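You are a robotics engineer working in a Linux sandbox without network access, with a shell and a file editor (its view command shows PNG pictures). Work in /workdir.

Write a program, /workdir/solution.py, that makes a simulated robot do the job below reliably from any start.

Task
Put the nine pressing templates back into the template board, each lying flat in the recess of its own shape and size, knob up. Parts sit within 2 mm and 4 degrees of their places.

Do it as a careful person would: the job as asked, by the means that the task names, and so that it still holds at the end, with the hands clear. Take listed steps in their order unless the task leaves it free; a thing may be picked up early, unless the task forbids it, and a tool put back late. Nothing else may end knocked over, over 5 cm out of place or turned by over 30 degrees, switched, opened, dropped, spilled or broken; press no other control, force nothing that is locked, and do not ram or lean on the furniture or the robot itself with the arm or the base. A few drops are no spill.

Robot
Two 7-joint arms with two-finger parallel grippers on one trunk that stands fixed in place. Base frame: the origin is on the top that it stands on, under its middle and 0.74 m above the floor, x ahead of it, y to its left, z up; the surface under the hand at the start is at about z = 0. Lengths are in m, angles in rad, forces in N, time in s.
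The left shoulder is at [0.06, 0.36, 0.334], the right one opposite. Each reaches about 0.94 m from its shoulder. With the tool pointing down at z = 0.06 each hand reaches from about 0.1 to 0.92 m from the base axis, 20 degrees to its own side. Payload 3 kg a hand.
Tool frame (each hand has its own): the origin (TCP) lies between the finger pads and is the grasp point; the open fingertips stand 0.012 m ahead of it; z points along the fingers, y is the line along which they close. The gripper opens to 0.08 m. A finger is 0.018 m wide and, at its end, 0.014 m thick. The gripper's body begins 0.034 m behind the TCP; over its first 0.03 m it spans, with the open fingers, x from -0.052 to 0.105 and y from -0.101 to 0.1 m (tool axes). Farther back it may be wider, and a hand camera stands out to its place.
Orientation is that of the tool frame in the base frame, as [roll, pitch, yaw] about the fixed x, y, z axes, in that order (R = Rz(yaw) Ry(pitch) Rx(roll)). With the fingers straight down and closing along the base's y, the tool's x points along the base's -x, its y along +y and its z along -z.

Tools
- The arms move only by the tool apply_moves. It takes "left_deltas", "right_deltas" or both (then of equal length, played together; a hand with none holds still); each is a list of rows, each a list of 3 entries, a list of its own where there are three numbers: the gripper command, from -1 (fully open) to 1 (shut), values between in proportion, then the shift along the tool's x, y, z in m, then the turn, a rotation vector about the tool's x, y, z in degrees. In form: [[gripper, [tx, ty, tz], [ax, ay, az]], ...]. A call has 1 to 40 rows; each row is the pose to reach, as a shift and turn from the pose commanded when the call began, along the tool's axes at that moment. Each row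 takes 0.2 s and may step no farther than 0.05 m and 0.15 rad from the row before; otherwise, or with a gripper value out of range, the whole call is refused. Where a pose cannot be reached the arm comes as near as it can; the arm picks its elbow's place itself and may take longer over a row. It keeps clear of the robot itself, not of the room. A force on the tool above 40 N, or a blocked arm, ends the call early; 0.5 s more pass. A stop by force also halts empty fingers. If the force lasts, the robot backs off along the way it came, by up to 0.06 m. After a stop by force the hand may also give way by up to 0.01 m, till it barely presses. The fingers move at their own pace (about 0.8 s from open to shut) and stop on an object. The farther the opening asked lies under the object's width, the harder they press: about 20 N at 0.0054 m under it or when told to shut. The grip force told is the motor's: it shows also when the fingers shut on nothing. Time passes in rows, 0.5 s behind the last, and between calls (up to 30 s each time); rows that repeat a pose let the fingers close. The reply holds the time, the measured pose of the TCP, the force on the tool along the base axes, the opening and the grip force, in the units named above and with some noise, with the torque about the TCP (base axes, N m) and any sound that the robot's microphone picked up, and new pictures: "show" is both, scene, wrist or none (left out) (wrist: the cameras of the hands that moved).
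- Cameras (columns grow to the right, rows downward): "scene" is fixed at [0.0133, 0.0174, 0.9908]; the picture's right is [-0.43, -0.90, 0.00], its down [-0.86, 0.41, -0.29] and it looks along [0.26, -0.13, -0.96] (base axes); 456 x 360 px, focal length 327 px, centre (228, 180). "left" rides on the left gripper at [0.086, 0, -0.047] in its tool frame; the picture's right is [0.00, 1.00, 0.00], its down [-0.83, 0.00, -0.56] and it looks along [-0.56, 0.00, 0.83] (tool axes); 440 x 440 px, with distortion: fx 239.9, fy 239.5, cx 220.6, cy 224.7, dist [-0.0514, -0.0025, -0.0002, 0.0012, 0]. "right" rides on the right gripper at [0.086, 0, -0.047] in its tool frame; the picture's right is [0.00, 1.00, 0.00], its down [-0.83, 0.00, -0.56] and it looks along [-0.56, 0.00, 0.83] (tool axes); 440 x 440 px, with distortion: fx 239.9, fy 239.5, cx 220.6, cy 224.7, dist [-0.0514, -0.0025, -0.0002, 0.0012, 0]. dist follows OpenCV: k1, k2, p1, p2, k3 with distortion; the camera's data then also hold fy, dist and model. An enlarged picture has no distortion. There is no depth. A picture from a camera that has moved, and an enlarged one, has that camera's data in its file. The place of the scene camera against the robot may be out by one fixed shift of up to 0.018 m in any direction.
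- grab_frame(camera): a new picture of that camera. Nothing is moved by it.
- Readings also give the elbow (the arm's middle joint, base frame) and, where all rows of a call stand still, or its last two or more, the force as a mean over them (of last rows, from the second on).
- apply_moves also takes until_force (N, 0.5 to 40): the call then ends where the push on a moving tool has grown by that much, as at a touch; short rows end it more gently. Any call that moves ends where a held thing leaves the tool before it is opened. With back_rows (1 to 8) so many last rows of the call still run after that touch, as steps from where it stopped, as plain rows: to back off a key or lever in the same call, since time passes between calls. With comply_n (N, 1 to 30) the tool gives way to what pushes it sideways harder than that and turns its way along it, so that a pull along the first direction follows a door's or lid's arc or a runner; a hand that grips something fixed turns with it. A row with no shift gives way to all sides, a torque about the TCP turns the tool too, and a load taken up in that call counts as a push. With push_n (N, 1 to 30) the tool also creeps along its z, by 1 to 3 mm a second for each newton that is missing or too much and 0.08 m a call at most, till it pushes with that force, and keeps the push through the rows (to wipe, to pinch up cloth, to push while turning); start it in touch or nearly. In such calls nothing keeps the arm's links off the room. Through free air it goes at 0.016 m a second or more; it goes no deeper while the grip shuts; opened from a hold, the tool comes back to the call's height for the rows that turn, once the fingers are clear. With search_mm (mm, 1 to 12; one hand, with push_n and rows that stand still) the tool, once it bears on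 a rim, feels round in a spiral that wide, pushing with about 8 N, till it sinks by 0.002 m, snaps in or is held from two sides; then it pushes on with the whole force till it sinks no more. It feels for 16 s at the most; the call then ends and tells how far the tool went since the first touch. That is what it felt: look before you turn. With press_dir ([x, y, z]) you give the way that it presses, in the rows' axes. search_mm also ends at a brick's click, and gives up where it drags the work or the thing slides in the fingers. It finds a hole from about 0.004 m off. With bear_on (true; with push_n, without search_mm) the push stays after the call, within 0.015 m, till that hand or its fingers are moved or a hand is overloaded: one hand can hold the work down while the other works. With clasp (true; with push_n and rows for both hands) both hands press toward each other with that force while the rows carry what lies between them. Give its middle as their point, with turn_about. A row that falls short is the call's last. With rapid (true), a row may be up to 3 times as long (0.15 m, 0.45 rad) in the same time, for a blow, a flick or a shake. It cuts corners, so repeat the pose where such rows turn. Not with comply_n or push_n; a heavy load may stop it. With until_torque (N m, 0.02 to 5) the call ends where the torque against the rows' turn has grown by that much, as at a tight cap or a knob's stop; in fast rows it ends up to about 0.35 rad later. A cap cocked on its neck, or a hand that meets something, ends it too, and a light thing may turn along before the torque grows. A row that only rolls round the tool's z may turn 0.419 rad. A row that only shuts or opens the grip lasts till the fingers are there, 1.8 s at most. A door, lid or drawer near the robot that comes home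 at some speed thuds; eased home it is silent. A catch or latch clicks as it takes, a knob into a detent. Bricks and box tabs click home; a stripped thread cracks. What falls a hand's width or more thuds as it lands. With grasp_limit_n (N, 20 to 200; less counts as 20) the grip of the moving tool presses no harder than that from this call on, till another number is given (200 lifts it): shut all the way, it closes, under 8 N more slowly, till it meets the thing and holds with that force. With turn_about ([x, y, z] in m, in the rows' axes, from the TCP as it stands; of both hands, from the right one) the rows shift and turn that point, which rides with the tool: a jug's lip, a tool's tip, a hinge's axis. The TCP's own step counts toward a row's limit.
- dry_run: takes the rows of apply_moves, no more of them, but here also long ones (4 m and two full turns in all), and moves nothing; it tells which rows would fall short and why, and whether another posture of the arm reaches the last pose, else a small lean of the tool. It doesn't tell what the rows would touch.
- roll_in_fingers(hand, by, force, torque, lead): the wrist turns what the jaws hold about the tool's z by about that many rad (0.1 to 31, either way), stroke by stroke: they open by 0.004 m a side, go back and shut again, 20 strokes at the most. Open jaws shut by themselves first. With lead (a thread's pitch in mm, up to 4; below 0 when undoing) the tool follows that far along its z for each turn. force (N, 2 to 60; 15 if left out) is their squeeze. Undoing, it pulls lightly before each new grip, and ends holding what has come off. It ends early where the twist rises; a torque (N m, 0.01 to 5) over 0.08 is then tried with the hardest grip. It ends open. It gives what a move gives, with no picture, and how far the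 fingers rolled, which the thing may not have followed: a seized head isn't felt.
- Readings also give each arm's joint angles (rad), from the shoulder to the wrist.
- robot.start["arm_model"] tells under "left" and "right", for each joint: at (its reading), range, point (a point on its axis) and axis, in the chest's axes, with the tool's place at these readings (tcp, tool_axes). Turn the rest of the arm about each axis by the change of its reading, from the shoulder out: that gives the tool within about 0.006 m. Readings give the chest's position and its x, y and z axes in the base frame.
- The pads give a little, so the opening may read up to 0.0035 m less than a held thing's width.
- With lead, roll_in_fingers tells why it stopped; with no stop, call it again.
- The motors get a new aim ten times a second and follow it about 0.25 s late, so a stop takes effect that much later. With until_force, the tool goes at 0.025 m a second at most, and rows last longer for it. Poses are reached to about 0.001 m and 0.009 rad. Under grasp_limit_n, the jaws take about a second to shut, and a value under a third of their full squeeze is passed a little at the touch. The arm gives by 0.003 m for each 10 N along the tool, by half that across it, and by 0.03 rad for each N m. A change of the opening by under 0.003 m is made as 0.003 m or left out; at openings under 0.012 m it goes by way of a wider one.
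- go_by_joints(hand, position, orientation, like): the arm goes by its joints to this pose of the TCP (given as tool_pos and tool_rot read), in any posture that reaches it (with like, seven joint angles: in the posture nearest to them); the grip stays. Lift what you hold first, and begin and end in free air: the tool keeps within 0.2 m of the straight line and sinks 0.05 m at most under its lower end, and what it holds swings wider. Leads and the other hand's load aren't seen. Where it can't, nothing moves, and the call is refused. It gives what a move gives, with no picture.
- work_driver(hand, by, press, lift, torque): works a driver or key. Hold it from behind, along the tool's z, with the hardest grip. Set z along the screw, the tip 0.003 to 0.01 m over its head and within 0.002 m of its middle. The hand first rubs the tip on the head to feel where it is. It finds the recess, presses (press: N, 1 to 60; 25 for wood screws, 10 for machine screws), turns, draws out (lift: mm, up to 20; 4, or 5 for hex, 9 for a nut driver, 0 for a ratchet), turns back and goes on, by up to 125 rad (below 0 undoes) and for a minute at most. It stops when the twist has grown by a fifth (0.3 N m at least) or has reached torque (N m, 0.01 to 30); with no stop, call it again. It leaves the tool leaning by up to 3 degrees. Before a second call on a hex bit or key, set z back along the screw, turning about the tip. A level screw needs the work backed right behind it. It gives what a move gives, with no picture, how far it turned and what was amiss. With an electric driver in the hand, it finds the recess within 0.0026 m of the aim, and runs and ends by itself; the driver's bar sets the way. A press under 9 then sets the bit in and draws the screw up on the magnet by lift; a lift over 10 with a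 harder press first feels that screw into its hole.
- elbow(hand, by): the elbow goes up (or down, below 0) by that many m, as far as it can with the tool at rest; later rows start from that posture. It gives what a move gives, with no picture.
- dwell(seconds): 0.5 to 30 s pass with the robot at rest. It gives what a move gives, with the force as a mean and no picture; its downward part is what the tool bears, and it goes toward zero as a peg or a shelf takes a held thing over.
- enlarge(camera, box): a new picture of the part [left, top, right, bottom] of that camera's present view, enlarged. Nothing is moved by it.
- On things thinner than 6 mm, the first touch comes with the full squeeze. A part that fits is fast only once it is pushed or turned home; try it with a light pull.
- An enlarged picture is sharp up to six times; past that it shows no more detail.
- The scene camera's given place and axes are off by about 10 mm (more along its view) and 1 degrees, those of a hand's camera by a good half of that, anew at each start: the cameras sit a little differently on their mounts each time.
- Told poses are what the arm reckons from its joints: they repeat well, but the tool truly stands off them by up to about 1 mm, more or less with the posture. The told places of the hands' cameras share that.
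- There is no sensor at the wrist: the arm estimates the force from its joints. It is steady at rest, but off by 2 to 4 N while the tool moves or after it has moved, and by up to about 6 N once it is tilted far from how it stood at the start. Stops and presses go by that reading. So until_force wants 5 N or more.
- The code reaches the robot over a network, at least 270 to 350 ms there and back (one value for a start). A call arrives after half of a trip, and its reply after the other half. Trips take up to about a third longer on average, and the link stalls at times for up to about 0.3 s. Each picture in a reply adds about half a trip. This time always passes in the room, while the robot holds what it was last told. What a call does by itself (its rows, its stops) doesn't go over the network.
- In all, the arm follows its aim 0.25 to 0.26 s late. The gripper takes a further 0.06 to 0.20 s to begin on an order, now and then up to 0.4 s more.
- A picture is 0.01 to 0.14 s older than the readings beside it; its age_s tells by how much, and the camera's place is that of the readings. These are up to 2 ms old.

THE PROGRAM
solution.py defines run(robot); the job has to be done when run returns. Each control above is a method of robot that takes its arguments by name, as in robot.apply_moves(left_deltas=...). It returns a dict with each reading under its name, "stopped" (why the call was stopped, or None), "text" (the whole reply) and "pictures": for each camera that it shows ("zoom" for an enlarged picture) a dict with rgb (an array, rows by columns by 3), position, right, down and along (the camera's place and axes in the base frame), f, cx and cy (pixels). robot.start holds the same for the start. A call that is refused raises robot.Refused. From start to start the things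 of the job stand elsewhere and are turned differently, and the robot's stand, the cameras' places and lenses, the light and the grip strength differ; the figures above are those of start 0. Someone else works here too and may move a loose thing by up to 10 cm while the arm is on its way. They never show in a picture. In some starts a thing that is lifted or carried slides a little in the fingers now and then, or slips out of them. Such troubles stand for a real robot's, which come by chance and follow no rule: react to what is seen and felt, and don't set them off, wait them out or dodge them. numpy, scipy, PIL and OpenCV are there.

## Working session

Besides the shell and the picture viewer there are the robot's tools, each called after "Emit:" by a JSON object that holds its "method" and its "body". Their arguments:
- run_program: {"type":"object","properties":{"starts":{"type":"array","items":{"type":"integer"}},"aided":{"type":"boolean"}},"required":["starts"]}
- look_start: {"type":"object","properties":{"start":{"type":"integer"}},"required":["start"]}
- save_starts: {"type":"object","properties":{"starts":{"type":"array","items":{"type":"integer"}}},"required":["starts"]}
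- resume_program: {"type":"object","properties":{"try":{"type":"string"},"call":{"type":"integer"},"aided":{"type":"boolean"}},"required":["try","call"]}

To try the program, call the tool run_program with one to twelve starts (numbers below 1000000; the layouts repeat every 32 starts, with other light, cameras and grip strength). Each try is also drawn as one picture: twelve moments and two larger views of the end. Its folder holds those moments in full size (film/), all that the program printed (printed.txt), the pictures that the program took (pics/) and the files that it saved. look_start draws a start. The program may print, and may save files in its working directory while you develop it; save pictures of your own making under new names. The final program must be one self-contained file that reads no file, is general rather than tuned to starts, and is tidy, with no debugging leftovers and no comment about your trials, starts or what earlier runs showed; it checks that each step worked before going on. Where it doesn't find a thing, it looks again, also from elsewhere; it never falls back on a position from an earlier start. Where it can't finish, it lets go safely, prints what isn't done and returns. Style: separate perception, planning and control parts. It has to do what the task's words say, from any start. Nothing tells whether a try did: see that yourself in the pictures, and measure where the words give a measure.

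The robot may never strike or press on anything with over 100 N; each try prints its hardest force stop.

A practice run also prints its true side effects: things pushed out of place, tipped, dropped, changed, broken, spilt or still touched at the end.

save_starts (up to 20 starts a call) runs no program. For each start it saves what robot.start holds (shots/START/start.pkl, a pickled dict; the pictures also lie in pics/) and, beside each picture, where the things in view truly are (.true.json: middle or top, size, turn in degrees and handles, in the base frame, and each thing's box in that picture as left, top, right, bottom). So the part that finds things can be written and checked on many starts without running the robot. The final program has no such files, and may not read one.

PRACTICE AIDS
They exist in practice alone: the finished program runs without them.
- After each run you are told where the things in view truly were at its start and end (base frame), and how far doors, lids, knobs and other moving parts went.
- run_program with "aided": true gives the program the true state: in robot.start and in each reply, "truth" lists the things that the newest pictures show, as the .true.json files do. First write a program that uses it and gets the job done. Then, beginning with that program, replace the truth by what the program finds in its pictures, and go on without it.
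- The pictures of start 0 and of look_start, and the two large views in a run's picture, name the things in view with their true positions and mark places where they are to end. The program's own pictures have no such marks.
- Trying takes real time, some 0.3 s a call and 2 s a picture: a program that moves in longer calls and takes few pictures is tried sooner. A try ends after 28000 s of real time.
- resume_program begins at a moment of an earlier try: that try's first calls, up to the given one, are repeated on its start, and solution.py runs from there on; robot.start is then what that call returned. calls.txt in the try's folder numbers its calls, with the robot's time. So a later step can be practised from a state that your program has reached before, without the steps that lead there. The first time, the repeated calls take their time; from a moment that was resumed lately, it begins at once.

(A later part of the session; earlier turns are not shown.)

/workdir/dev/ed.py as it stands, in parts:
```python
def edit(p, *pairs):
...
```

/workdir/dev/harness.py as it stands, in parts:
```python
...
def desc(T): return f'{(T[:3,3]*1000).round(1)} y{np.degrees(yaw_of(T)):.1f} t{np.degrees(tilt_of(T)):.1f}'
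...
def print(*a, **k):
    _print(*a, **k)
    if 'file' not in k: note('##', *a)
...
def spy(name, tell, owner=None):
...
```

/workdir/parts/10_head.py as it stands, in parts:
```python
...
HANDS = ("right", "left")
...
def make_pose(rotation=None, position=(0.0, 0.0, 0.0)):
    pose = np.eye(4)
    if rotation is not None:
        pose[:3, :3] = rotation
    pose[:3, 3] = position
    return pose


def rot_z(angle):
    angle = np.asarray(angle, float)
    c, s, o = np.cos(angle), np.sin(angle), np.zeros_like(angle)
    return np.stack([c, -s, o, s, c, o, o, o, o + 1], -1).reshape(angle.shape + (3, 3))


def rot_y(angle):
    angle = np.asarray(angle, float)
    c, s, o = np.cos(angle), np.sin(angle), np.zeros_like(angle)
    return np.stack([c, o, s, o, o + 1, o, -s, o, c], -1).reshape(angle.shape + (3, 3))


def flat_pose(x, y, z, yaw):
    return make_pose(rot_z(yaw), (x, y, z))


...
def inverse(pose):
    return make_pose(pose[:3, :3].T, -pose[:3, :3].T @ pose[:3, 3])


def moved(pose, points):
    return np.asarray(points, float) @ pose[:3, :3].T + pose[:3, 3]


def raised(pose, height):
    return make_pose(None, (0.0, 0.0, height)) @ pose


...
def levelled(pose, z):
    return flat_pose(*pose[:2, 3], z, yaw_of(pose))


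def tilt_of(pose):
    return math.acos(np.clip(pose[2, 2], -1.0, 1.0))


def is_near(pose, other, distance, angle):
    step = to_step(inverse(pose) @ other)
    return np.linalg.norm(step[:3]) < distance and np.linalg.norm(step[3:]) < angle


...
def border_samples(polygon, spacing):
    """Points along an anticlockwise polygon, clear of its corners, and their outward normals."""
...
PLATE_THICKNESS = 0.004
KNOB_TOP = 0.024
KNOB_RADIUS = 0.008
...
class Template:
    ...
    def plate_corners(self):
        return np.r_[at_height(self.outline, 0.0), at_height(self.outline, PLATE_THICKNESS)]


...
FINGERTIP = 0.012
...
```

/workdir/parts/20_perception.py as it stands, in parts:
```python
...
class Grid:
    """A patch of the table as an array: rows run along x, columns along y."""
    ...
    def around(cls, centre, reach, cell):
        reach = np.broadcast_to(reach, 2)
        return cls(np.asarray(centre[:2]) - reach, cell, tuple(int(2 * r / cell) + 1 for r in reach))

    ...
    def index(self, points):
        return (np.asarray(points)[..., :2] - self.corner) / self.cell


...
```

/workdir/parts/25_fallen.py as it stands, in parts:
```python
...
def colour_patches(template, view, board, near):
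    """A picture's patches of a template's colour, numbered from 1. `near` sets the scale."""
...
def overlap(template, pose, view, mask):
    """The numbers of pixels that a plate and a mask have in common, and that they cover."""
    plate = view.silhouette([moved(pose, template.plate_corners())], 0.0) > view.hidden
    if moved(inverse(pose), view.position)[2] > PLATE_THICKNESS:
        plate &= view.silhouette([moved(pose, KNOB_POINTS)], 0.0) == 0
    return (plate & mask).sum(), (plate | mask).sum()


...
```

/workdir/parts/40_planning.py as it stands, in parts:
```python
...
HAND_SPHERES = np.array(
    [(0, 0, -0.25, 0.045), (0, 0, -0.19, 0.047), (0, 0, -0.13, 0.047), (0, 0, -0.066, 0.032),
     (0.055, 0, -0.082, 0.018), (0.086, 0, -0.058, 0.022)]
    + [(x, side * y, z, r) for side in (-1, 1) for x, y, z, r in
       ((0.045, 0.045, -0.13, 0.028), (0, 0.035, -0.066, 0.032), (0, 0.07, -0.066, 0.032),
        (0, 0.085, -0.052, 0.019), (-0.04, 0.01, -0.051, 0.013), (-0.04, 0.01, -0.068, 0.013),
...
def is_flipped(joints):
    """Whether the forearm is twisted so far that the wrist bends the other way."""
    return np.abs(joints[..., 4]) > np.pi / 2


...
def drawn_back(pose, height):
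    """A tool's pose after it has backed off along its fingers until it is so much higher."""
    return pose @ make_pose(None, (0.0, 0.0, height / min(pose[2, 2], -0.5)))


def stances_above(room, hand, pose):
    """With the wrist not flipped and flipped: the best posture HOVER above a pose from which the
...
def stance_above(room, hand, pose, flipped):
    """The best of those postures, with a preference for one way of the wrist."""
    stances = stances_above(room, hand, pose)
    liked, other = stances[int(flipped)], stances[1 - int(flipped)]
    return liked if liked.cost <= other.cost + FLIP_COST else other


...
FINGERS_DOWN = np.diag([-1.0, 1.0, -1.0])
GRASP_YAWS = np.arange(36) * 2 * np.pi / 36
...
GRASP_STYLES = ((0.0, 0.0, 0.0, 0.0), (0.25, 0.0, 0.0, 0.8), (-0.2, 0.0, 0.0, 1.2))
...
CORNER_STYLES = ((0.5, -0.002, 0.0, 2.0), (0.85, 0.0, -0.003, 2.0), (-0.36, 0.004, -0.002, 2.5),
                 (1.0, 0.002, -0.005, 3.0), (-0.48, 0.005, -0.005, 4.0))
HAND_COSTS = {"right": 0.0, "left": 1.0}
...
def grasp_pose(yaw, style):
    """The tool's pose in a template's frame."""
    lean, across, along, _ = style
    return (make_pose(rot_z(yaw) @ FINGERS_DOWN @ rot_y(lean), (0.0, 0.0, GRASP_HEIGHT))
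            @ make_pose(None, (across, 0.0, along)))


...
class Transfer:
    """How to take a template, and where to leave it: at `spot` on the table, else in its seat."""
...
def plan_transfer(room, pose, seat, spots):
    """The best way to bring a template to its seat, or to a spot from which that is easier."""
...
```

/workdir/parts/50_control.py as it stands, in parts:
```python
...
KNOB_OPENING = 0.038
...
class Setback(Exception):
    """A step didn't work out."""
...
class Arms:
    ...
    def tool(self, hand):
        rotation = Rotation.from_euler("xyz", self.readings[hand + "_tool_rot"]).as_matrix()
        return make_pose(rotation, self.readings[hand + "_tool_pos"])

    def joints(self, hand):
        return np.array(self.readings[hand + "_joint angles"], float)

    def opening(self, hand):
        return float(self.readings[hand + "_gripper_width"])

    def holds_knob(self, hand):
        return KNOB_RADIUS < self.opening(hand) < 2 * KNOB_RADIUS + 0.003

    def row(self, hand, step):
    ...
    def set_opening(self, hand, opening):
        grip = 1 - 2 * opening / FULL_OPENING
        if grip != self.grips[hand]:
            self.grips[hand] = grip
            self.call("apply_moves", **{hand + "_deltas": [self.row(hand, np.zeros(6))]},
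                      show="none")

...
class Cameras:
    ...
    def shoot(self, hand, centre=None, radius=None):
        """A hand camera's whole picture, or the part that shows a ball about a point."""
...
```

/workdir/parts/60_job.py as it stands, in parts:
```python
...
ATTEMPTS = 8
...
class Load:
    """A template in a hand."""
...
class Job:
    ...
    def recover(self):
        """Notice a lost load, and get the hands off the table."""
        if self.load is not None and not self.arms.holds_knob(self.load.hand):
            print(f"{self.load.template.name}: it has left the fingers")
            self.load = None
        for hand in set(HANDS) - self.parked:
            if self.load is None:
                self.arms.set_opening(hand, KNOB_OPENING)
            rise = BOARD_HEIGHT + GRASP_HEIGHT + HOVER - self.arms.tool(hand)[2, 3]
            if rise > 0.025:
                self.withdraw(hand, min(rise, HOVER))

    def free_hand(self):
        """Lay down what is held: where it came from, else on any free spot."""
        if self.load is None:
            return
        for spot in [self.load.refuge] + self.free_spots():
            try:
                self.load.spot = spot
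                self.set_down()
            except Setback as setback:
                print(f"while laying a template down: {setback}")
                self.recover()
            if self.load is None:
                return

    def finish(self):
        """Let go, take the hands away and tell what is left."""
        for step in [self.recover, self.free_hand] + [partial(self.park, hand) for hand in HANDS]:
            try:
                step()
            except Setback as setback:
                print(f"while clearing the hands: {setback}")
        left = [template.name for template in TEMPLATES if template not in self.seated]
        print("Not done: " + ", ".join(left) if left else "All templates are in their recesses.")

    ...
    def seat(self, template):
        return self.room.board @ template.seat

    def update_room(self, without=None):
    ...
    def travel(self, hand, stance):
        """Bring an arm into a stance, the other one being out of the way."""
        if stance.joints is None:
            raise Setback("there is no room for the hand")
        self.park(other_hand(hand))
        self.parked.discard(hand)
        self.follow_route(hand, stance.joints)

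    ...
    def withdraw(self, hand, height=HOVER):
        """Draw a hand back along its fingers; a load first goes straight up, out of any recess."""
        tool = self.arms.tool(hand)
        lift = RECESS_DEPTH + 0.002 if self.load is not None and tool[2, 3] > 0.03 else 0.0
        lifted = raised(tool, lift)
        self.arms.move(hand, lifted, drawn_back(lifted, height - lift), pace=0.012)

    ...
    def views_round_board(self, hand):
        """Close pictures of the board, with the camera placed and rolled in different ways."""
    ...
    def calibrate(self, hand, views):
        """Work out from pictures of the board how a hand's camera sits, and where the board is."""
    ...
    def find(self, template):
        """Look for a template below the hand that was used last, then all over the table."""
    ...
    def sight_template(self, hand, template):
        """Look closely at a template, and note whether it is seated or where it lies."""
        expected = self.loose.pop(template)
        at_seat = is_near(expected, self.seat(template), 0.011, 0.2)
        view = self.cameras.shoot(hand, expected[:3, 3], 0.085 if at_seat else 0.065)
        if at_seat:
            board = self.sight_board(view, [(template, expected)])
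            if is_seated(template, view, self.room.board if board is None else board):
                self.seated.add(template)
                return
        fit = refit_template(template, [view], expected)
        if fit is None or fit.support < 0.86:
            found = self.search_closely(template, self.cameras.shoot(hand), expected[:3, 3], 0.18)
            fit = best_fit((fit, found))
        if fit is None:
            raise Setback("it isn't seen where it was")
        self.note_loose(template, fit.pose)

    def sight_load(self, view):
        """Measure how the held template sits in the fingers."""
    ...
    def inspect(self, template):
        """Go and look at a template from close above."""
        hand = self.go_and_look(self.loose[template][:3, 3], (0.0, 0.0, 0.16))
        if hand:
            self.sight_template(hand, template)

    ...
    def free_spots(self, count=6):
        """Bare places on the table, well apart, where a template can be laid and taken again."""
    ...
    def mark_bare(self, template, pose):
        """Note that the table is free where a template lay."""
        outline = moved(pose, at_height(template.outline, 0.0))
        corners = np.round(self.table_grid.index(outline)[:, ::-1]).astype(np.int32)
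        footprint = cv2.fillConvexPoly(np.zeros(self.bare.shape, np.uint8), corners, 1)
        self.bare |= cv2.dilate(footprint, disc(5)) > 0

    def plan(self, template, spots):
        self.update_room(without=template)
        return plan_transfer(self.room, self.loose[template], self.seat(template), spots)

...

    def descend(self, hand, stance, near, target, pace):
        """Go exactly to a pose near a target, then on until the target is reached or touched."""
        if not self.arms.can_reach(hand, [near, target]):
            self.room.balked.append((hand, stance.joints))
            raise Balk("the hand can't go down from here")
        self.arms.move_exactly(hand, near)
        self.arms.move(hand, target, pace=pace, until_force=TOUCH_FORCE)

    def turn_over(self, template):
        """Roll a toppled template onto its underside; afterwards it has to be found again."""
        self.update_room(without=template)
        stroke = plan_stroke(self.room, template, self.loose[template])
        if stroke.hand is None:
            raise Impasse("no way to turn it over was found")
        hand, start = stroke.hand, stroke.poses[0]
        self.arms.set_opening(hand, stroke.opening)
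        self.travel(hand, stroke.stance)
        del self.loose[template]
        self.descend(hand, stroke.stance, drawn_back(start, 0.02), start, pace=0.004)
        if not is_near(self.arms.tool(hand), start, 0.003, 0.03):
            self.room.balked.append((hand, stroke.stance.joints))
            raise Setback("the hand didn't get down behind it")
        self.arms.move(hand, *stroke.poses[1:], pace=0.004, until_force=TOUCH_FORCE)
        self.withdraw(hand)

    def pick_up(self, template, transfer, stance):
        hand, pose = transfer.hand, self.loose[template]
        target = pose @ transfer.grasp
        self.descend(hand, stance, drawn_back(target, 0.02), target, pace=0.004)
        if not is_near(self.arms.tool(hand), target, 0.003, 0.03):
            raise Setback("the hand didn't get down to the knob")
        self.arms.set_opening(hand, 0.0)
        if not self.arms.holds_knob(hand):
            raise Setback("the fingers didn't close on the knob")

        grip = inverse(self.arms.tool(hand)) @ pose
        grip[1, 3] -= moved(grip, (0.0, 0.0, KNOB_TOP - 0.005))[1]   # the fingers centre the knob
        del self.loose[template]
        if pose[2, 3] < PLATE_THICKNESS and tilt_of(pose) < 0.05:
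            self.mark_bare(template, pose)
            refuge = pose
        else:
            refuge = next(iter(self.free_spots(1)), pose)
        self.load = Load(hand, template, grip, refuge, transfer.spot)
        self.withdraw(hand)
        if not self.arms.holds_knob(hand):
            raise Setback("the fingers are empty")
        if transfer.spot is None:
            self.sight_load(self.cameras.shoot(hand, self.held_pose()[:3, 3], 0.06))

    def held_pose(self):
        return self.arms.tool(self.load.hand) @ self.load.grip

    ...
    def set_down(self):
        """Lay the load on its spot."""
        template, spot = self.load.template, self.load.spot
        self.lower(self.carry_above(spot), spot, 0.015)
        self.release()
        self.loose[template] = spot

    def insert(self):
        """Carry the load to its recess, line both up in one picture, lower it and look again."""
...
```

```bash
cd /workdir; cat parts/25_fallen.py parts/30_survey.py; cat dev/harness.py dev/e29.py dev/rp.py
```

```text
# ---------------------------------------------------------------------------
# Perception: a template that has fallen and may lie in any way
# ---------------------------------------------------------------------------

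PALETTE = np.array([template.tint for template in TEMPLATES] + [WOOD_TINT])
ANY_TURNS = Rotation.random(8000, 0).as_matrix()


def colour_patches(template, view, board, near):
    """A picture's patches of a template's colour, numbered from 1. `near` sets the scale."""
    colours = view.colours(view.rgb)
    nearest = cdist(colours[..., :2].reshape(-1, 2), PALETTE).argmin(1).reshape(view.hidden.shape)
    mask = ((nearest == TEMPLATES.index(template)) & (view.hidden == 0)
            & (plate_evidence(template, colours, 1 / view.pixels_per_metre(near)) > 0.3))
    if template.is_black:
        recesses = [moved(board @ other.seat, other.plate_corners()) for other in TEMPLATES]
        mask &= view.silhouette(recesses, 0.002) == 0
    return ndimage.label(cv2.morphologyEx(mask.astype(np.uint8), cv2.MORPH_OPEN, disc(1)))[0]


def likely_patches(patches, view):
    """For each patch of a size that a plate may have: its number, place and area."""
    found = []
    for number in np.flatnonzero(np.bincount(patches.ravel())[1:] >= 20) + 1:
        pixels = np.argwhere(patches == number)[:, ::-1]
        ray = view.rays(pixels.mean(0))
        place = view.position + ray * (BOARD_HEIGHT - view.position[2]) / min(ray[2], -0.1)
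        scale = view.pixels_per_metre(place)
        if len(pixels) > 1.2e-4 * scale ** 2 and np.ptp(pixels, axis=0).max() < 0.12 * scale:
            found.append((number, place, len(pixels) / scale ** 2))
    return found


def plate_mask(template, view, board, point):
    """The pixels of a plate that lies at about a point; None if there are none."""
    patches = colour_patches(template, view, board, point)
    options = [(area * (0.06 - math.dist(place, point)), number)
               for number, place, area in likely_patches(patches, view)]
    return patches == max(options)[1] if options and max(options)[0] > 0 else None


def bounding_planes(view, mask):
    """Planes (outward normal, offset) through the camera that touch what a mask shows."""
    pixels, directions = np.argwhere(mask)[:, ::-1], circle(1.0, 20)
    tips = pixels[(pixels @ directions.T).argmax(0)] + 0.5 * directions
    normals = np.c_[directions, ((view.centre - tips) * directions).sum(1) / view.focal]
    normals = normals @ view.pose[:3, :3].T / np.linalg.norm(normals, axis=1, keepdims=True)
    return np.c_[normals, normals @ view.position][view.shows(tips + 4 * directions)]


def overlap(template, pose, view, mask):
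    """The numbers of pixels that a plate and a mask have in common, and that they cover."""
    plate = view.silhouette([moved(pose, template.plate_corners())], 0.0) > view.hidden
    if moved(inverse(pose), view.position)[2] > PLATE_THICKNESS:
        plate &= view.silhouette([moved(pose, KNOB_POINTS)], 0.0) == 0
    return (plate & mask).sum(), (plate | mask).sum()


def fit_silhouettes(template, sightings):
    """The pose in which a plate best fills the masks of some (view, mask), and how well it does."""
    planes = np.concatenate([bounding_planes(view, mask) for view, mask in sightings])
    normals, offsets, corners = planes[:, :3], planes[:, 3], template.plate_corners()

    def misfits(step, guess):
        return offsets - (moved(guess @ from_step(step), corners) @ normals.T).max(0)

    room = offsets - reduce(np.maximum, (ANY_TURNS @ corner @ normals.T for corner in corners))
    places = room @ np.linalg.pinv(normals).T
    errors = np.abs(room - places @ normals.T).mean(1)
    best, agreement = None, 0.0
    for _ in range(12):
        guess = make_pose(ANY_TURNS[errors.argmin()], places[errors.argmin()])
        errors[np.einsum("nij,ij->n", ANY_TURNS, guess[:3, :3]) > 1 + 2 * math.cos(0.45)] = np.inf
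        solution = least_squares(misfits, np.zeros(6), args=(guess,), loss="soft_l1", f_scale=5e-4,
                                 x_scale=(1, 1, 1, 40, 40, 40), gtol=None, max_nfev=30)
        pose = guess @ from_step(solution.x)
        common, covered = np.sum([overlap(template, pose, *sighting) for sighting in sightings], 0)
        lowest = moved(pose, np.r_[corners, KNOB_POINTS])[:, 2].min()
        if -0.005 < lowest < 0.07 and common / covered > agreement:
            best, agreement = pose, common / covered
    return best, agreement


# ---------------------------------------------------------------------------
# Perception: a hand camera's mount
# ---------------------------------------------------------------------------

MOUNT_LEEWAY = np.array([0.006, 0.006, 0.006, 0.012, 0.012, 0.012])
ARM_NOISE = np.array([0.0004, 0.0004, 0.0004, 0.0012, 0.0012, 0.0012])


def calibrate_mount(sightings):
    """A camera's true pose in the frame that it is told to have, and the board's pose.
    `sightings` holds (view, free fit of the board in that view)."""
    seen = [(view.told_pose, inverse(fit.pose) @ view.pose, np.linalg.cholesky(fit.information).T)
            for view, fit in sightings]
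    first = sightings[0][1].pose

    def unpack(values):
        mount = from_step(values[:6] * MOUNT_LEEWAY)
        board = flat_pose(*(first[:2, 3] + 0.1 * values[6:8]), BOARD_HEIGHT + 0.001 * values[8],
                          yaw_of(first) + values[9])
        return mount, board, values[10:].reshape(-1, 6) * ARM_NOISE

    def errors(values):
        mount, board, slips = unpack(values)
        misfits = [weights @ to_step(camera @ inverse(told @ mount @ from_step(slip)) @ board)
                   for (told, camera, weights), slip in zip(seen, slips)]
        return np.concatenate(misfits + [values])

    solution = least_squares(errors, np.zeros(10 + 6 * len(seen)), loss="soft_l1", f_scale=2.0)
    return unpack(solution.x)[:2]


# ---------------------------------------------------------------------------
# Perception: the heights of the things around
# ---------------------------------------------------------------------------

ROOM_GRID = Grid.around((0.35, -0.1), (0.65, 1.0), 0.01)
UNSEEN_HEIGHT = 0.28


def near_shoulders(grid):
    return np.hypot(grid.points()[..., 0] - 0.06, np.abs(grid.points()[..., 1]) - 0.36) < 0.22


def plane_warp(view, partner, z):
    """The homography from one view's pixels to another's by way of a level plane."""
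    pixels = np.array([(0, 0), (1, 0), (1, 1), (0, 1)]) * 100.0 + view.centre - 50
    rays = view.rays(pixels)
    points = view.position + rays * (z - view.position[2]) / rays[:, 2:]
    return cv2.getPerspectiveTransform(pixels.astype(np.float32),
                                       partner.project(points).astype(np.float32))


def stereo_heights(view, partners):
    """For each pixel the height at which it best matches nearby views; nan where that is unsure."""
    def window(values):
        return cv2.blur(values, (7, 7))

    def shades(source):
        return np.log(source.rgb.mean(2) + 20.0) - 4.5

    def blocked(source):
        return cv2.dilate(np.pad(source.hidden[1:-1, 1:-1], 1, constant_values=1), np.ones((9, 9)))

    def warped(image, warp, outside):
        return cv2.warpPerspective(image, warp, tuple(view.size), borderValue=outside,
                                   flags=cv2.INTER_LINEAR | cv2.WARP_INVERSE_MAP)

    own = shades(view)
    mean = window(own)
    contrast = np.sqrt(np.maximum(window(own * own) - mean * mean, 1e-5))
    others = [(partner, shades(partner), blocked(partner)) for partner in partners]
    nearness = np.linspace(1 / 1.5, 1 / 0.13, 120)
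    scores = np.empty((len(nearness),) + own.shape, np.float32)
    for score, z in zip(scores, view.position[2] - 1 / nearness):
        score[:] = 1.0
        for partner, image, unusable in others:
            warp = plane_warp(view, partner, z)
            other = warped(image, warp, 0.0)
            other_mean = window(other)
            other_contrast = np.sqrt(np.maximum(window(other * other) - other_mean ** 2, 1e-5))
            match = ((window(own * other) - mean * other_mean)
                     / (0.5 * (contrast ** 2 + other_contrast ** 2)))
            np.minimum(score, np.where(warped(unusable, warp, 1), -1.0, match), out=score)

    best = scores.argmax(0).clip(1, len(nearness) - 2)[None]
    before, top, after = (np.take_along_axis(scores, best + k, 0)[0] for k in (-1, 0, 1))
    steps = best[0] + np.clip(0.5 * (after - before) / np.maximum(2 * top - before - after, 1e-6),
                              -1, 1)
    for k in range(-4, 5):
        np.put_along_axis(scores, (best + k).clip(0, len(nearness) - 1), -1.0, 0)
    sure = ((top > 0.7) & (1 - scores.max(0) > 2.0 * (1 - top) + 0.03) & (contrast > 0.025)
            & (np.minimum(before, after) > 0) & (blocked(view) == 0))
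    steps = np.where(sure, 8 * steps, -1).astype(np.int16)
    steps = cv2.filterSpeckles(steps, -1, 40, 8)[0]
    heights = view.position[2] - 1 / np.interp(steps / 8, np.arange(len(nearness)), nearness)
    return np.where(steps >= 0, heights, np.nan)


def map_heights(stereo_views, is_known):
    """Measured and suspected heights on ROOM_GRID from (view, its stereo heights). `is_known`
    tells the points that belong to things modelled otherwise. Stereo misses plain faces, so
    slanted ones are continued; what no view shows is suspected to be high."""
    measured = np.zeros(ROOM_GRID.shape, np.float32)
    seen = near_shoulders(ROOM_GRID)
    ground = np.dstack([ROOM_GRID.points(), np.zeros(ROOM_GRID.shape)])
    for view, heights in stereo_views:
        pixels = np.argwhere(np.nan_to_num(heights) > 0.02)
        rays = view.rays(pixels[:, ::-1].astype(float))
        depths = (heights[tuple(pixels.T)] - view.position[2]) / rays[:, 2]
        points = view.position + rays * depths[:, None]
        index = np.round(ROOM_GRID.index(points)).astype(int)
        keep = ((index >= 0) & (index < ROOM_GRID.shape)).all(1) & ~is_known(points)
        counts, tops = np.zeros(ROOM_GRID.shape), np.zeros_like(measured)
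        np.add.at(counts, tuple(index[keep].T), 1)
        np.maximum.at(tops, tuple(index[keep].T), points[keep, 2])
        measured = np.maximum(measured, tops * (counts >= 4))
        tall = np.zeros_like(view.hidden)
        tall[tuple(pixels[keep & (points[:, 2] > 0.04)].T)] = 1
        seen |= view.shows(view.project(ground), cv2.morphologyEx(tall, cv2.MORPH_CLOSE, disc(20)))

    patches, _ = ndimage.label(measured > 0, np.ones((3, 3)))
    measured[np.bincount(patches.ravel())[patches] < 4] = 0.0
    measured = cv2.morphologyEx(measured, cv2.MORPH_CLOSE, disc(2))
    unseen = cv2.morphologyEx((~seen & (measured == 0)).astype(np.uint8), cv2.MORPH_OPEN, disc(4))
    slopes = find_slopes(measured)
    widest = max(slopes, key=lambda slope: slope[1].sum())[0] if slopes else 0.0
    return (np.max([measured] + [heights * span for heights, span in slopes], 0),
            np.maximum(unseen * UNSEEN_HEIGHT, widest))


def steep_plane(places, tops):
    """The steep plane z = (x, y, 1) . plane that most cells lie on, and which of them do."""
    picks = np.random.default_rng(0).integers(len(tops), size=(400, 3))
    planes = (np.linalg.pinv(places[picks]) @ tops[picks, None])[..., 0]
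    steepness = np.hypot(planes[:, 0], planes[:, 1])
    on = (np.abs(planes @ places.T - tops) < 0.014) & ((steepness > 0.9) & (steepness < 3))[:, None]
    on = on[on.sum(1).argmax()]
    return np.linalg.lstsq(places[on], tops[on], rcond=None)[0], on


def find_slopes(heights):
    """For each large slanted face: the heights of its plane, and the strip that it is seen in."""
    cells = np.dstack([ROOM_GRID.points(), np.ones(ROOM_GRID.shape)])
    patches, count = ndimage.label(heights > 0.03)
    slopes = []
    for patch in (patches == label for label in range(1, count + 1)):
        if patch.sum() < 25 or heights[patch].max() < 0.09:
            continue
        plane, on = steep_plane(cells[patch], heights[patch])
        face = cells[patch][on]
        if on.sum() < 20 or np.ptp(face @ plane) < 0.05 or face[:, 0].mean() * plane[0] < 0:
            continue
        sideways = cells[..., :2] @ (-plane[1], plane[0]) / np.hypot(*plane[:2])
        strips = np.round((sideways - sideways.min()) / ROOM_GRID.cell).astype(int)
        on_plane = (heights > 0.02) & (np.abs(cells @ plane - heights) < 0.014)
        seen = np.bincount(strips[on_plane], minlength=strips.max() + 1) >= 2
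        runs = ndimage.label(ndimage.binary_closing(seen, np.ones(7)))[0][strips]
        slopes.append((np.clip(cells @ plane, 0.0, UNSEEN_HEIGHT),
                       np.isin(runs, runs[patch][on]) & (runs > 0)))
    return slopes


def map_bare_table(views, grid, samples):
    """Which cells of a grid look like the table does at some sample points."""
    colours, shown = zip(*(view.from_above(grid, 0.0) for view in views))
    masked = np.ma.masked_array(colours, ~np.array(shown)[..., None].repeat(3, -1))
    colours = np.ma.median(masked, 0).filled(0.0)
    index = np.round(grid.index(samples)).astype(int).clip(0, np.array(grid.shape) - 1)
    table = np.median(colours[tuple(index.T)], 0)
    lightness = colours[..., 2].astype(np.float32)
    smooth = cv2.morphologyEx(lightness, cv2.MORPH_GRADIENT, disc(1)) < 0.15
    return (smooth & (np.linalg.norm(colours[..., :2] - table[:2], axis=-1) < 0.06)
            & (np.abs(lightness - table[2]) < 0.6))


# ===== development harness (not part of the final program) =====
import pickle, time, traceback
np.set_printoptions(precision=2, suppress=True, linewidth=200)
LOG, EVENTS, STATE = [], [], {'truth': {}, 'pic': -1}
def desc(T): return f'{(T[:3,3]*1000).round(1)} y{np.degrees(yaw_of(T)):.1f} t{np.degrees(tilt_of(T)):.1f}'
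def sdesc(T):
    s = to_step(T); return f'{(s[:3]*1000).round(1)} {np.degrees(s[3:]).round(1)}'
_notes = open('notes.txt', 'w')
def note(*a): print(f"[{STATE.get('t',0):.0f}s c{len(LOG)} p{STATE['pic']}]", *a, file=_notes, flush=True)
_print = print
def print(*a, **k):
    _print(*a, **k)
    if 'file' not in k: note('##', *a)
class Logged:
    def __init__(s, robot):
        s._r, s.start, s.Refused = robot, robot.start, robot.Refused
    def __getattr__(s, name):
        def f(**k):
            try: r = getattr(s._r, name)(**k)
            except s._r.Refused as e:
                LOG.append((name, k, str(e))); note('REFUSED', name, e); raise
            LOG.append((name, k, {a: b for a, b in r.items() if a != 'pictures'}))
            STATE['t'] = r.get('time_s', STATE.get('t', 0))
            if r.get('pictures'): STATE['pic'] += 1
            for t in r.get('truth') or []: STATE['truth'][t['name']] = t
            if name == 'dry_run' and 'every row is in' not in r['text']: note('DRY', r['text'][:300])
            if r.get('stopped'): note('stopped', name, r['stopped'][:80])
            if name == 'go_by_joints':
                d = np.array(r[k['hand'] + '_joint angles']) - k['like']
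                if abs(d).max() > 0.2: note('posture off', np.array(k['like']), d)
            return r
        return f
PICS = []
_vinit = View.__init__
def _view_init(s, picture, *a):
    _vinit(s, picture, *a); s.id = len(PICS); PICS.append(({k: v for k, v in picture.items() if k != 'rgb'}, cv2.imencode('.png', np.asarray(picture['rgb']))[1], a))
View.__init__ = _view_init
def freeze(x):
    if isinstance(x, View): return ('view', x.id, x.pose.copy(), x.grey.copy(), np.packbits(x.hidden))
    if isinstance(x, Template): return ('template', x.name)
    if isinstance(x, Fit): return ('fit', x.pose, x.support, x.count, x.information)
    if isinstance(x, Grid): return ('grid', x.corner, x.cell, x.shape)
    if isinstance(x, (list, tuple, set)): return [freeze(v) for v in x]
    if isinstance(x, dict): return [(freeze(k), freeze(v)) for k, v in x.items()]
    return x.copy() if isinstance(x, np.ndarray) else x
def truth_of(name):
    t = STATE['truth'].get(name + ' template')
    return '' if t is None else f"TRUE {np.array(t['centre'])*1000} y{t['yaw']} t{t.get('tilt')}"
def spy(name, tell, owner=None):
    f = getattr(owner, name) if owner else globals()[name]
    def g(*a, **k):
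        t0 = time.time(); before = freeze(a[1:] if owner else a)
        r = f(*a, **k)
        if not owner and name in ('fit_grip', 'is_seated', 'fit_seated', 'refit_template', 'calibrate_mount', 'fit_silhouettes'): EVENTS.append((name, before, freeze(r), dict(STATE['truth'])))
        text = tell(r, *a)
        if text: note(name, text, f'({time.time()-t0:.1f}s)')
        return r
    setattr(owner, name, g) if owner else globals().__setitem__(name, g)
def _seated(r, t, view, board):
    seat = board @ t.seat; m = TemplateModel(t, sunk=True); f = fit_pose(m, [view], seat, SEAT_PLAY, CLOSE_SEARCH[1:]); g = fit_pose(m, [view], f.pose, SEAT_LEEWAY, CLOSE_SEARCH[1:])
    return f'{t.name} {r} sup {f.support:.2f} n{f.count} {sdesc(inverse(seat) @ f.pose)} tilt {np.degrees(tilt_of(inverse(board) @ g.pose)):.1f} {truth_of(t.name)}'
def _farseated(r, t, views, board):
    if len(views) == 1: return
    return f'{t.name} ' + ('None' if r is None else f'sup {r.support:.2f} n{r.count} {sdesc(inverse(board @ t.seat) @ r.pose)}') + f' {truth_of(t.name)}'
def _board(r, job, view, extra=()):
    if r is None: return 'None'
    EVENTS.append(('sight_board', freeze([view, job.seated, list(job.loose.items()) + list(extra)]), r, dict(STATE['truth'])))
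    f = fit_pose(job.board_model(extra), [view], r, FLAT, CLOSE_SEARCH[-1:])
    return f'{desc(r)} sup {f.support:.2f} n{f.count}'
spy('fit_grip', lambda r, t, v, g: f'{t.name} sup {r.support:.2f} n{r.count} change {sdesc(inverse(g) @ inverse(v.tool) @ r.pose)} w{v.opening}')
spy('is_seated', _seated)
spy('fit_seated', _farseated)
spy('refit_template', lambda r, t, v, g: f'{t.name} ' + ('None' if r is None else f'sup {r.support:.2f} n{r.count} {desc(r.pose)} {truth_of(t.name)}'))
spy('calibrate_mount', lambda r, s: f'{sdesc(r[0])} board {desc(r[1])} {[(round(f.support, 2), f.count) for _, f in s]}')
spy('search', lambda r, job, t, *a: f'{t.name} {r and desc(r.pose)} {r and round(r.support, 2)}', Job)
spy('clues', lambda r, job, t, *a: f'{t.name} {np.array(r).round(3).tolist()} {truth_of(t.name)}', Job)
spy('examine', lambda r, job, t, p: f'{t.name} at {p} -> {None if r is None else desc(r)} {truth_of(t.name)}', Job)
spy('fit_silhouettes', lambda r, t, s: f'{t.name} {len(s)} views {r[1]:.2f} {None if r[0] is None else desc(r[0])}')
spy('plan_stroke', lambda r, room, t, p: f'{t.name} {r.cost:.1f} {r.hand} open {r.opening} ' + ('' if r.hand is None else f'{desc(r.poses[0])} -> {desc(r.poses[-1])}'))
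spy('plan', lambda r, job, t, spots: (spots or r.hand is None) and f'{t.name} {r.cost:.1f} {r.hand} flip {int(r.flipped)} lean {0 if r.hand is None else np.pi - tilt_of(r.grasp):.2f} spot {None if r.spot is None else desc(r.spot)}', Job)
spy('sight_board', _board, Job)
spy('search_moved_board', lambda r, *a: 'None' if r is None else desc(r), Job)
spy('plan_route', lambda r, room, h, g, l, ref: (r is None or len(ref)) and f'{h} refused {len(ref)} stops {r and len(r)} from {room.joints[h]} to {g}')
spy('lower', lambda r, job, st, pose, ab: f'height {r*1000:.1f} off {sdesc(inverse(pose) @ job.arms.tool(job.load.hand) @ job.load.grip)} F{job.arms.readings[job.load.hand + "_force"]} q{job.arms.joints(job.load.hand)}', Job)
def _heights(r, job):
    EVENTS.append(('survey', freeze([job.loose, job.room.board, job.bare, job.table_grid, job.cameras.mounts, job.cameras.greys]), None, dict(STATE['truth'])))
spy('survey', _heights, Job)
spy('map_heights', lambda r, *a: EVENTS.append(('heights', None, np.maximum(*r), None)))
_run = run
def run(robot):
    try:
        _run(Logged(robot))
    except Exception:
        traceback.print_exc(); note(traceback.format_exc()); raise
    finally:
        pickle.dump(dict(log=LOG, events=EVENTS, pics=PICS, start={k: v for k, v in robot.start.items() if k != 'pictures'}), open('log.pkl', 'wb'))
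RNG = np.random.default_rng(1)
class Dropper(Job):
    dropped = set()
    def insert(self):
        load = self.load
        if load.template in self.dropped:
            return super().insert()
        self.dropped.add(load.template); self.update_room()
        for _ in range(200):
            spots = self.free_spots()
            if RNG.random() < 0.35: p = moved(self.room.board, np.r_[RNG.uniform(-1, 1, 2) * (0.13, 0.11), 0])
            else: p = spots[RNG.integers(len(spots))][:3, 3]
            pose = make_pose(rot_z(RNG.uniform(0, 6.3)) @ FINGERS_DOWN @ rot_y(RNG.uniform(0.7, 1.2)), p + (0, 0, RNG.uniform(0.09, 0.2)))
            st = stance_at(self.room, load.hand, pose)
            if st.cost < 3.5: break
        self.travel(load.hand, st)
        note('TEST DROP', load.template.name, desc(self.held_pose()))
        self.arms.set_opening(load.hand, KNOB_OPENING); self.arms.rest()
        raise Setback('test drop')
def _run(robot):
    global RNG
    RNG = np.random.default_rng(int(robot.start['left_tool_pos'][0] * 1e4))
    job = Dropper(robot)
    try: job.run()
    except Setback as s: print('Stopped early', s)
    finally: job.finish()
from lib import *
TN={t.name:t for t in TEMPLATES}
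class Run:
    def __init__(s,n):
        n,_,k=str(n).partition("_");s.dir=glob.glob(f"/workdir/runs/{int(n):03d}_start{k or chr(42)}")[0];d=pickle.load(open(s.dir+'/log.pkl','rb'));s.log,s.events,s.pics,s.start=d['log'],d['events'],d['pics'],d['start']
    def view(s,i):
        p,png,a=s.pics[i];v=View(dict(p,rgb=cv2.imdecode(png,1)),*a);v.id=i;return v
    def thaw(s,x):
        if isinstance(x,tuple) and x and isinstance(x[0],str):
            if x[0]=='view':
                v=s.view(x[1]);v.pose,v.grey=x[2],x[3];v.hidden=np.unpackbits(x[4])[:v.hidden.size].reshape(v.hidden.shape);return v
            if x[0]=='template': return TN[x[1]]
            if x[0]=='fit': return Fit(*x[1:])
            if x[0]=='grid': return Grid(*x[1:])
        if isinstance(x,(list,tuple)): return [s.thaw(v) for v in x]
        return x
    def ev(s,name): return [(s.thaw(a),s.thaw(r),T) for n,a,r,T in s.events if n==name]
def sdesc(T):
    s=to_step(T); return f'{(s[:3]*1000).round(1)} {np.degrees(s[3:]).round(1)}'
def label(im,t,y=16):
    cv2.putText(im,t,(3,y),0,0.55,(0,0,0),3);cv2.putText(im,t,(3,y),0,0.55,(0,255,255),1);return im
def crop(im,v,pt,half,scale=2,size=400):
    c=v.project(pt)*scale;r=half*v.pixels_per_metre(pt)*scale;k=size/2/r
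    return cv2.warpAffine(im,np.array([[k,0,size/2-k*c[0]],[0,k,size/2-k*c[1]]]),(size,size),flags=cv2.INTER_AREA)
def hmap(H,T=None,k=5):
    im=cv2.applyColorMap(np.clip(H/0.28*255,0,255).astype(np.uint8),cv2.COLORMAP_TURBO);im[H==0]=200
    im=cv2.resize(im,None,fx=k,fy=k,interpolation=cv2.INTER_NEAREST)
    for n,t in (T or {}).items():
        c=np.array([[1,1],[1,-1],[-1,-1],[-1,1]])*np.array(t['size'][:2])/2@rot_z(np.radians(t['yaw']))[:2,:2].T+t['centre'][:2]
        cv2.polylines(im,[((ROOM_GRID.index(c)[:,::-1]+.5)*k).astype(int)],True,(0,0,0))
    return np.ascontiguousarray(im[::-1,::-1])[k*15:-k*15,k*15:-k*5]
```

```bash
cd /workdir; cp -r parts parts_018; cat dev/ed.py; python3 - <<'EOF'
import sys; sys.path.insert(0,'dev')
from ed import edit
s=open('parts/40_planning.py').read()
i=s.index('# ---------------------------------------------------------------------------\n# Planning: rolling a toppled')
s=s[:i]+'''# ---------------------------------------------------------------------------
# Planning: righting a template that has toppled or leans on something
# ---------------------------------------------------------------------------

TOPPLED = 1.0          # the tilt from which a template counts as toppled
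RIGHTING_TILT = 0.87   # let go at this tilt or less, a template falls onto its underside
STEEP_STYLES = ((-0.85, 0.0, -0.003, 3.0), (-1.0, -0.002, -0.005, 4.0))
# Points of a finger's pad, along the tool's x and z.
PAD_POINTS = Grid.around((0.0, 0.0015), (0.009, 0.0105), 0.003).points().reshape(-1, 2)


def closed_grip(grip):
    """A template's pose in the tool frame once the fingers have closed: they centre a knob,
    and they centre and square a plate that they pinch."""
    normal, middle = grip[:3, 2], KNOB_TOP - 0.005
    if abs(normal[1]) > 0.7:
        grip = make_pose(turn_toward(normal, (0.0, np.sign(normal[1]), 0.0))) @ grip
        middle = PLATE_THICKNESS / 2
    return make_pose(None, (0.0, -moved(grip, (0.0, 0.0, middle))[1], 0.0)) @ grip


def pinch_place(template, axes):
    """The point of a plate at which the fingers get a good hold and stay clear of the knob.
    The rows of `axes` are the tool's x and z in the plate's plane."""
    places = Grid.around((0.0, 0.0), 0.04, 0.002).points().reshape(-1, 2)
    points, normals = border_samples(template.outline, 0.01)
    on_plate = ((places[:, None] + PAD_POINTS) @ axes @ normals.T < (points * normals).sum(1))
    to_knob = np.hypot(np.maximum(np.abs(places[:, 0]) - 0.009, 0.0),
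                       np.maximum(-places[:, 1] - FINGERTIP, 0.0))
    scores = (np.minimum(on_plate.all(-1).mean(1), 0.5) - 3 * np.abs(places[:, 0])
              - 5 * places[:, 1] - (to_knob < KNOB_RADIUS + 0.003))
    return np.r_[places[scores.argmax()] @ axes, PLATE_THICKNESS / 2]


def pinch_grasps(template, pose):
    """Costs and poses, in a toppled template's frame, of a tool that pinches the plate's faces."""
    facing, overhang = rot_z(math.atan2(pose[1, 2], pose[0, 2])), tilt_of(pose) - np.pi / 2
    for side, (lean, _, _, cost) in itertools.product((-1, 1), GRASP_STYLES + CORNER_STYLES[:3]):
        def rotation(roll, turn=rot_z(side * np.pi / 2) @ FINGERS_DOWN @ rot_y(lean)):
            return pose[:3, :3].T @ facing @ rot_y(roll) @ turn

        place = pinch_place(template, rotation(overhang)[:2, ::2].T)
        for slack in np.arange(0.0, 0.7, 0.15):
            roll = overhang - math.copysign(slack, overhang)
            yield cost + 6 * slack, make_pose(rotation(roll), place)


def release_pose(template, grip):
    """A pose over the origin in which to let a held template go: as level and as low as the
    hand's bulk allows."""
    upright = make_pose(FINGERS_DOWN) @ grip
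    options = []
    for tilt in np.linspace(0.0, min(tilt_of(upright), RIGHTING_TILT), 5):
        pose = make_pose(turn_toward(upright[:3, 2], (0.0, 0.0, 1.0), tilt) @ upright[:3, :3])
        hand = moved(pose @ inverse(grip), HAND_SPHERES[:, :3])[:, 2] - HAND_SPHERES[:, 3]
        lowest = moved(pose, template.plate_corners())[:, 2].min()
        fall = max(lowest + 0.005 - hand.min(), 0.0)
        options.append((tilt + 25 * fall, raised(pose, fall - lowest)))
    return min(options, key=lambda option: option[0])[1]


def plan_release(room, hand, template, grip, spots):
    """The best pose over one of the spots in which to let a held template go, if there is one."""
    pose, flipped = release_pose(template, grip), is_flipped(room.joints[hand])
    poses = [spot @ make_pose(rot_z(yaw)) @ pose for spot in spots for yaw in GRASP_YAWS[::3]]
    costs = [stance_above(room, hand, pose @ inverse(grip), flipped).cost for pose in poses]
    return poses[np.argmin(costs)] if np.isfinite(costs).any() else None


def plan_righting(room, template, pose, spots):
    """The best way to take a template anyhow and leave it on a spot, the right way up."""
    grasps = pinch_grasps(template, pose) if tilt_of(pose) > TOPPLED else (
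        (style[-1], grasp_pose(yaw, style))
        for style in CORNER_STYLES + STEEP_STYLES for yaw in GRASP_YAWS[::2])
    picks = [Transfer(cost + stance.cost + HAND_COSTS[hand], hand, grasp, flipped)
             for (cost, grasp), hand in itertools.product(grasps, HANDS)
             for flipped, stance in enumerate(stances_above(room, hand, pose @ grasp))
             if stance.joints is not None]
    for pick in sorted(picks, key=lambda pick: pick.cost)[:6]:
        pick.spot = plan_release(room, pick.hand, template, closed_grip(inverse(pick.grasp)), spots)
        if pick.spot is not None:
            return pick
    return Transfer(np.inf)
'''
open('parts/40_planning.py','w').write(s)
edit('parts/10_head.py',('''def flat_pose(''','''def turn_toward(direction, goal, short_by=0.0):
    """The rotation that takes a unit vector the shortest way to another, or nearly so."""
    axis = np.cross(direction, goal)
    angle = math.atan2(np.linalg.norm(axis), np.dot(direction, goal)) - short_by
    return Rotation.from_rotvec(angle * axis / max(np.linalg.norm(axis), 1e-9)).as_matrix()


def flat_pose('''))
edit('parts/50_control.py',('''    def holds_knob(self, hand):
        return KNOB_RADIUS < self.opening(hand) < 2 * KNOB_RADIUS + 0.003
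''','''    def holds(self, hand):
        """Whether the fingers have stopped on a knob or a plate."""
        return PLATE_THICKNESS / 4 < self.opening(hand) < 2 * KNOB_RADIUS + 0.003
'''))
s=open('parts/60_job.py').read().replace('holds_knob','holds');open('parts/60_job.py','w').write(s)
EOF
grep -n "holds(" parts/60_job.py; sed -n 190,203p parts/60_job.py
cd dev; python3 - <<'EOF'
from rp import *
import glob
for d in sorted(glob.glob('/workdir/runs/0[01]*'))[-14:]:
    try: L=pickle.load(open(d+'/log.pkl','rb'))['log']
    except Exception as e: continue
    w=[r[h+'_gripper_width'] for n,k,r in L if isinstance(r,dict) and 'left_gripper_width' in r for h in HANDS if r[h+'_gripper_width']<0.02]
    u,c=np.unique(np.round(w,4),return_counts=True)
    print(d[-12:],[(round(a*1000,1),b) for a,b in zip(u,c) if b>2 or a<0.01])
EOF
```

```text
def edit(p, *pairs):
    p='/workdir/'+p;s=open(p).read()
    for a,b in pairs:
        if isinstance(a,tuple):
            i=s.index(a[0]); j=s.index(a[1],i) if a[1] else len(s); s=s[:i]+b+s[j:]
        else:
            assert s.count(a)==1,(p,a,s.count(a)); s=s.replace(a,b)
    open(p,'w').write(s)
85:        if self.load is not None and not self.arms.holds(self.load.hand):
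412:        if not self.arms.holds(load.hand):
537:        if not self.arms.holds(hand):
550:        if not self.arms.holds(hand):
573:        if not self.arms.holds(hand):
            rise = max(UNSEEN_HEIGHT + 0.1 - tool[2, 3], 0.0)
            self.arms.move(hand, make_pose(None, (-back, 0.0, rise)) @ tool, pace=0.03)
        self.room.resting = {hand: self.arms.joints(hand) for hand in HANDS}
        for hand in reversed(HANDS):
            self.park(hand)

    def withdraw(self, hand, height=HOVER):
        """Draw a hand back along its fingers; a load first goes straight up, out of any recess."""
        tool = self.arms.tool(hand)
        lift = RECESS_DEPTH + 0.002 if self.load is not None and tool[2, 3] > 0.03 else 0.0
        lifted = raised(tool, lift)
        self.arms.move(hand, lifted, drawn_back(lifted, height - lift), pace=0.012)

    def go_and_look(self, target, offset, hands=None, rolls=GRASP_YAWS[::2]):
s/012_start0 [(np.float64(0.0), np.int64(4)), (np.float64(14.2), np.int64(27)), (np.float64(14.5), np.int64(47)), (np.float64(14.9), np.int64(124))]
/013_start24 []
/014_start24 []
s/015_start0 [(np.float64(14.5), np.int64(31)), (np.float64(14.9), np.int64(79))]
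/015_start24 [(np.float64(14.2), np.int64(39)), (np.float64(14.4), np.int64(53)), (np.float64(14.6), np.int64(19))]
s/015_start6 [(np.float64(0.0), np.int64(1)), (np.float64(14.4), np.int64(14)), (np.float64(14.5), np.int64(12)), (np.float64(14.6), np.int64(68)), (np.float64(14.8), np.int64(23))]
/016_start20 []
/017_start12 [(np.float64(0.0), np.int64(4)), (np.float64(14.5), np.int64(49)), (np.float64(14.8), np.int64(63))]
/017_start13 [(np.float64(0.0), np.int64(9)), (np.float64(14.3), np.int64(18)), (np.float64(14.4), np.int64(62)), (np.float64(14.6), np.int64(12))]
/017_start20 [(np.float64(14.1), np.int64(16)), (np.float64(14.4), np.int64(80)), (np.float64(14.8), np.int64(21))]
s/017_start6 [(np.float64(14.5), np.int64(10)), (np.float64(14.6), np.int64(55)), (np.float64(14.8), np.int64(41)), (np.float64(14.9), np.int64(10))]
/018_start24 [(np.float64(0.0), np.int64(76)), (np.float64(14.2), np.int64(20)), (np.float64(14.4), np.int64(86)), (np.float64(14.6), np.int64(30))]
```

```bash
cd /workdir; python3 - <<'EOF'
import sys; sys.path.insert(0,'dev')
from ed import edit
edit('parts/60_job.py',
(('    def free_hand(self):','    def finish(self):'),'''    def free_hand(self):
        """Lay down what is held: at its refuge, else on any free spot."""
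        for _ in range(ATTEMPTS):
            load = self.load
            if load is None:
                return
            try:
                load.spot = load.refuge
                self.set_down()
            except Setback as setback:
                print(f"while laying the {load.template.name} down: {setback}")
                self.recover()
                load.refuge = self.find_refuge(load)

'''),
(('    def plan(self, template, spots):','    def descend('),'''    def find_refuge(self, load):
        self.update_room()
        pose = plan_release(self.room, load.hand, load.template, load.grip, self.free_spots())
        return load.refuge if pose is None else pose

    def plan(self, template, spots):
        self.update_room(without=template)
        pose, transfer = self.loose[template], Transfer(np.inf)
        if tilt_of(pose) < TOPPLED:
            transfer = plan_transfer(self.room, pose, self.seat(template), spots)
        if transfer.hand is None and spots and tilt_of(pose) > LEVEL:
            transfer = plan_righting(self.room, template, pose, spots)
        return transfer

    def fetch(self, template):
        """Go to a template and look at it closely; unless it is seated, pick it up."""
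        if template not in self.loose:
            self.find(template)
        transfer = self.plan(template, self.free_spots())
        hand, expected = transfer.hand, self.loose[template]
        if hand is None:
            self.inspect(template)
            if template in self.seated:
                return
            unchanged = is_near(self.loose[template], expected, 0.003, 0.05)
            raise (Impasse if unchanged else Setback)("no way to take it was found")
        if hand not in self.cameras.mounts:
            self.calibrate(hand, self.views_round_board(hand))
            self.update_room(without=template)

        stance = stance_above(self.room, hand, expected @ transfer.grasp, transfer.flipped)
        self.arms.set_opening(hand, KNOB_OPENING)
        self.travel(hand, stance)
        self.sight_template(hand, template)
        if template not in self.seated:
            if not is_near(self.loose[template], expected, 0.012, 0.15):
                raise Setback("it doesn't lie where it was seen before")
            self.pick_up(template, transfer, stance)

'''),
(('    def turn_over(self, template):','    def held_pose(self):'),'''    def pick_up(self, template, transfer, stance):
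        hand, pose = transfer.hand, self.loose[template]
        target = pose @ transfer.grasp
        self.descend(hand, stance, drawn_back(target, 0.02), target, pace=0.004)
        if not is_near(self.arms.tool(hand), target, 0.003, 0.03):
            self.room.balked.append((hand, stance.joints))
            raise Setback("the hand didn't get down to it")
        grip = closed_grip(inverse(self.arms.tool(hand)) @ pose)
        self.arms.set_opening(hand, 0.0)
        if not self.arms.holds(hand):
            raise Setback("the fingers closed on nothing")

        del self.loose[template]
        self.load = Load(hand, template, grip, pose, transfer.spot)
        self.withdraw(hand)
        if pose[2, 3] < PLATE_THICKNESS and tilt_of(pose) < LEVEL:
            self.mark_bare(template, pose)
        else:
            self.load.refuge = self.find_refuge(self.load)
        if not self.arms.holds(hand):
            raise Setback("the fingers are empty")
        if transfer.spot is None:
            self.sight_load(self.cameras.shoot(hand, self.held_pose()[:3, 3], 0.06))

'''),
('''        self.loose[template] = spot
''','''        self.loose[template] = levelled(spot, 0.0)
'''),
('''        view = self.cameras.shoot(hand, expected[:3, 3], 0.085 if at_seat else 0.065)
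''','''        view = self.cameras.shoot(hand, expected[:3, 3], 0.085 if at_seat else 0.065)
        if tilt_of(expected) > TOPPLED:
            if not fills_silhouette(template, expected, view, self.room.board):
                raise Setback("it isn't seen where it was")
            self.loose[template] = expected
            return
'''))
edit('parts/40_planning.py',('''TOPPLED = 1.0          # the''','''LEVEL = 0.05           # the tilt up to which a template counts as lying flat
TOPPLED = 1.0          # the'''))
edit('parts/25_fallen.py',('''def fit_silhouettes(''','''def fills_silhouette(template, pose, view, board):
    """Whether a picture shows a plate's colour where a pose has it, as far as that can be seen."""
    common, covered = overlap(template, pose, view, colour_patches(template, view, board, pose[:3, 3]) > 0)
    return common >= 0.4 * covered


def fit_silhouettes('''))
edit('dev/harness.py',(("spy('plan_stroke'","spy('plan',"),'''spy('plan_righting', lambda r, room, t, p, s: f'{t.name} {r.cost:.1f} {r.hand} ' + ('' if r.hand is None else f'tool {desc(p @ r.grasp)} grasp {r.grasp[:3,3]*1000} -> {desc(r.spot)}'))
'''))
EOF
```

```text
(no output)
```

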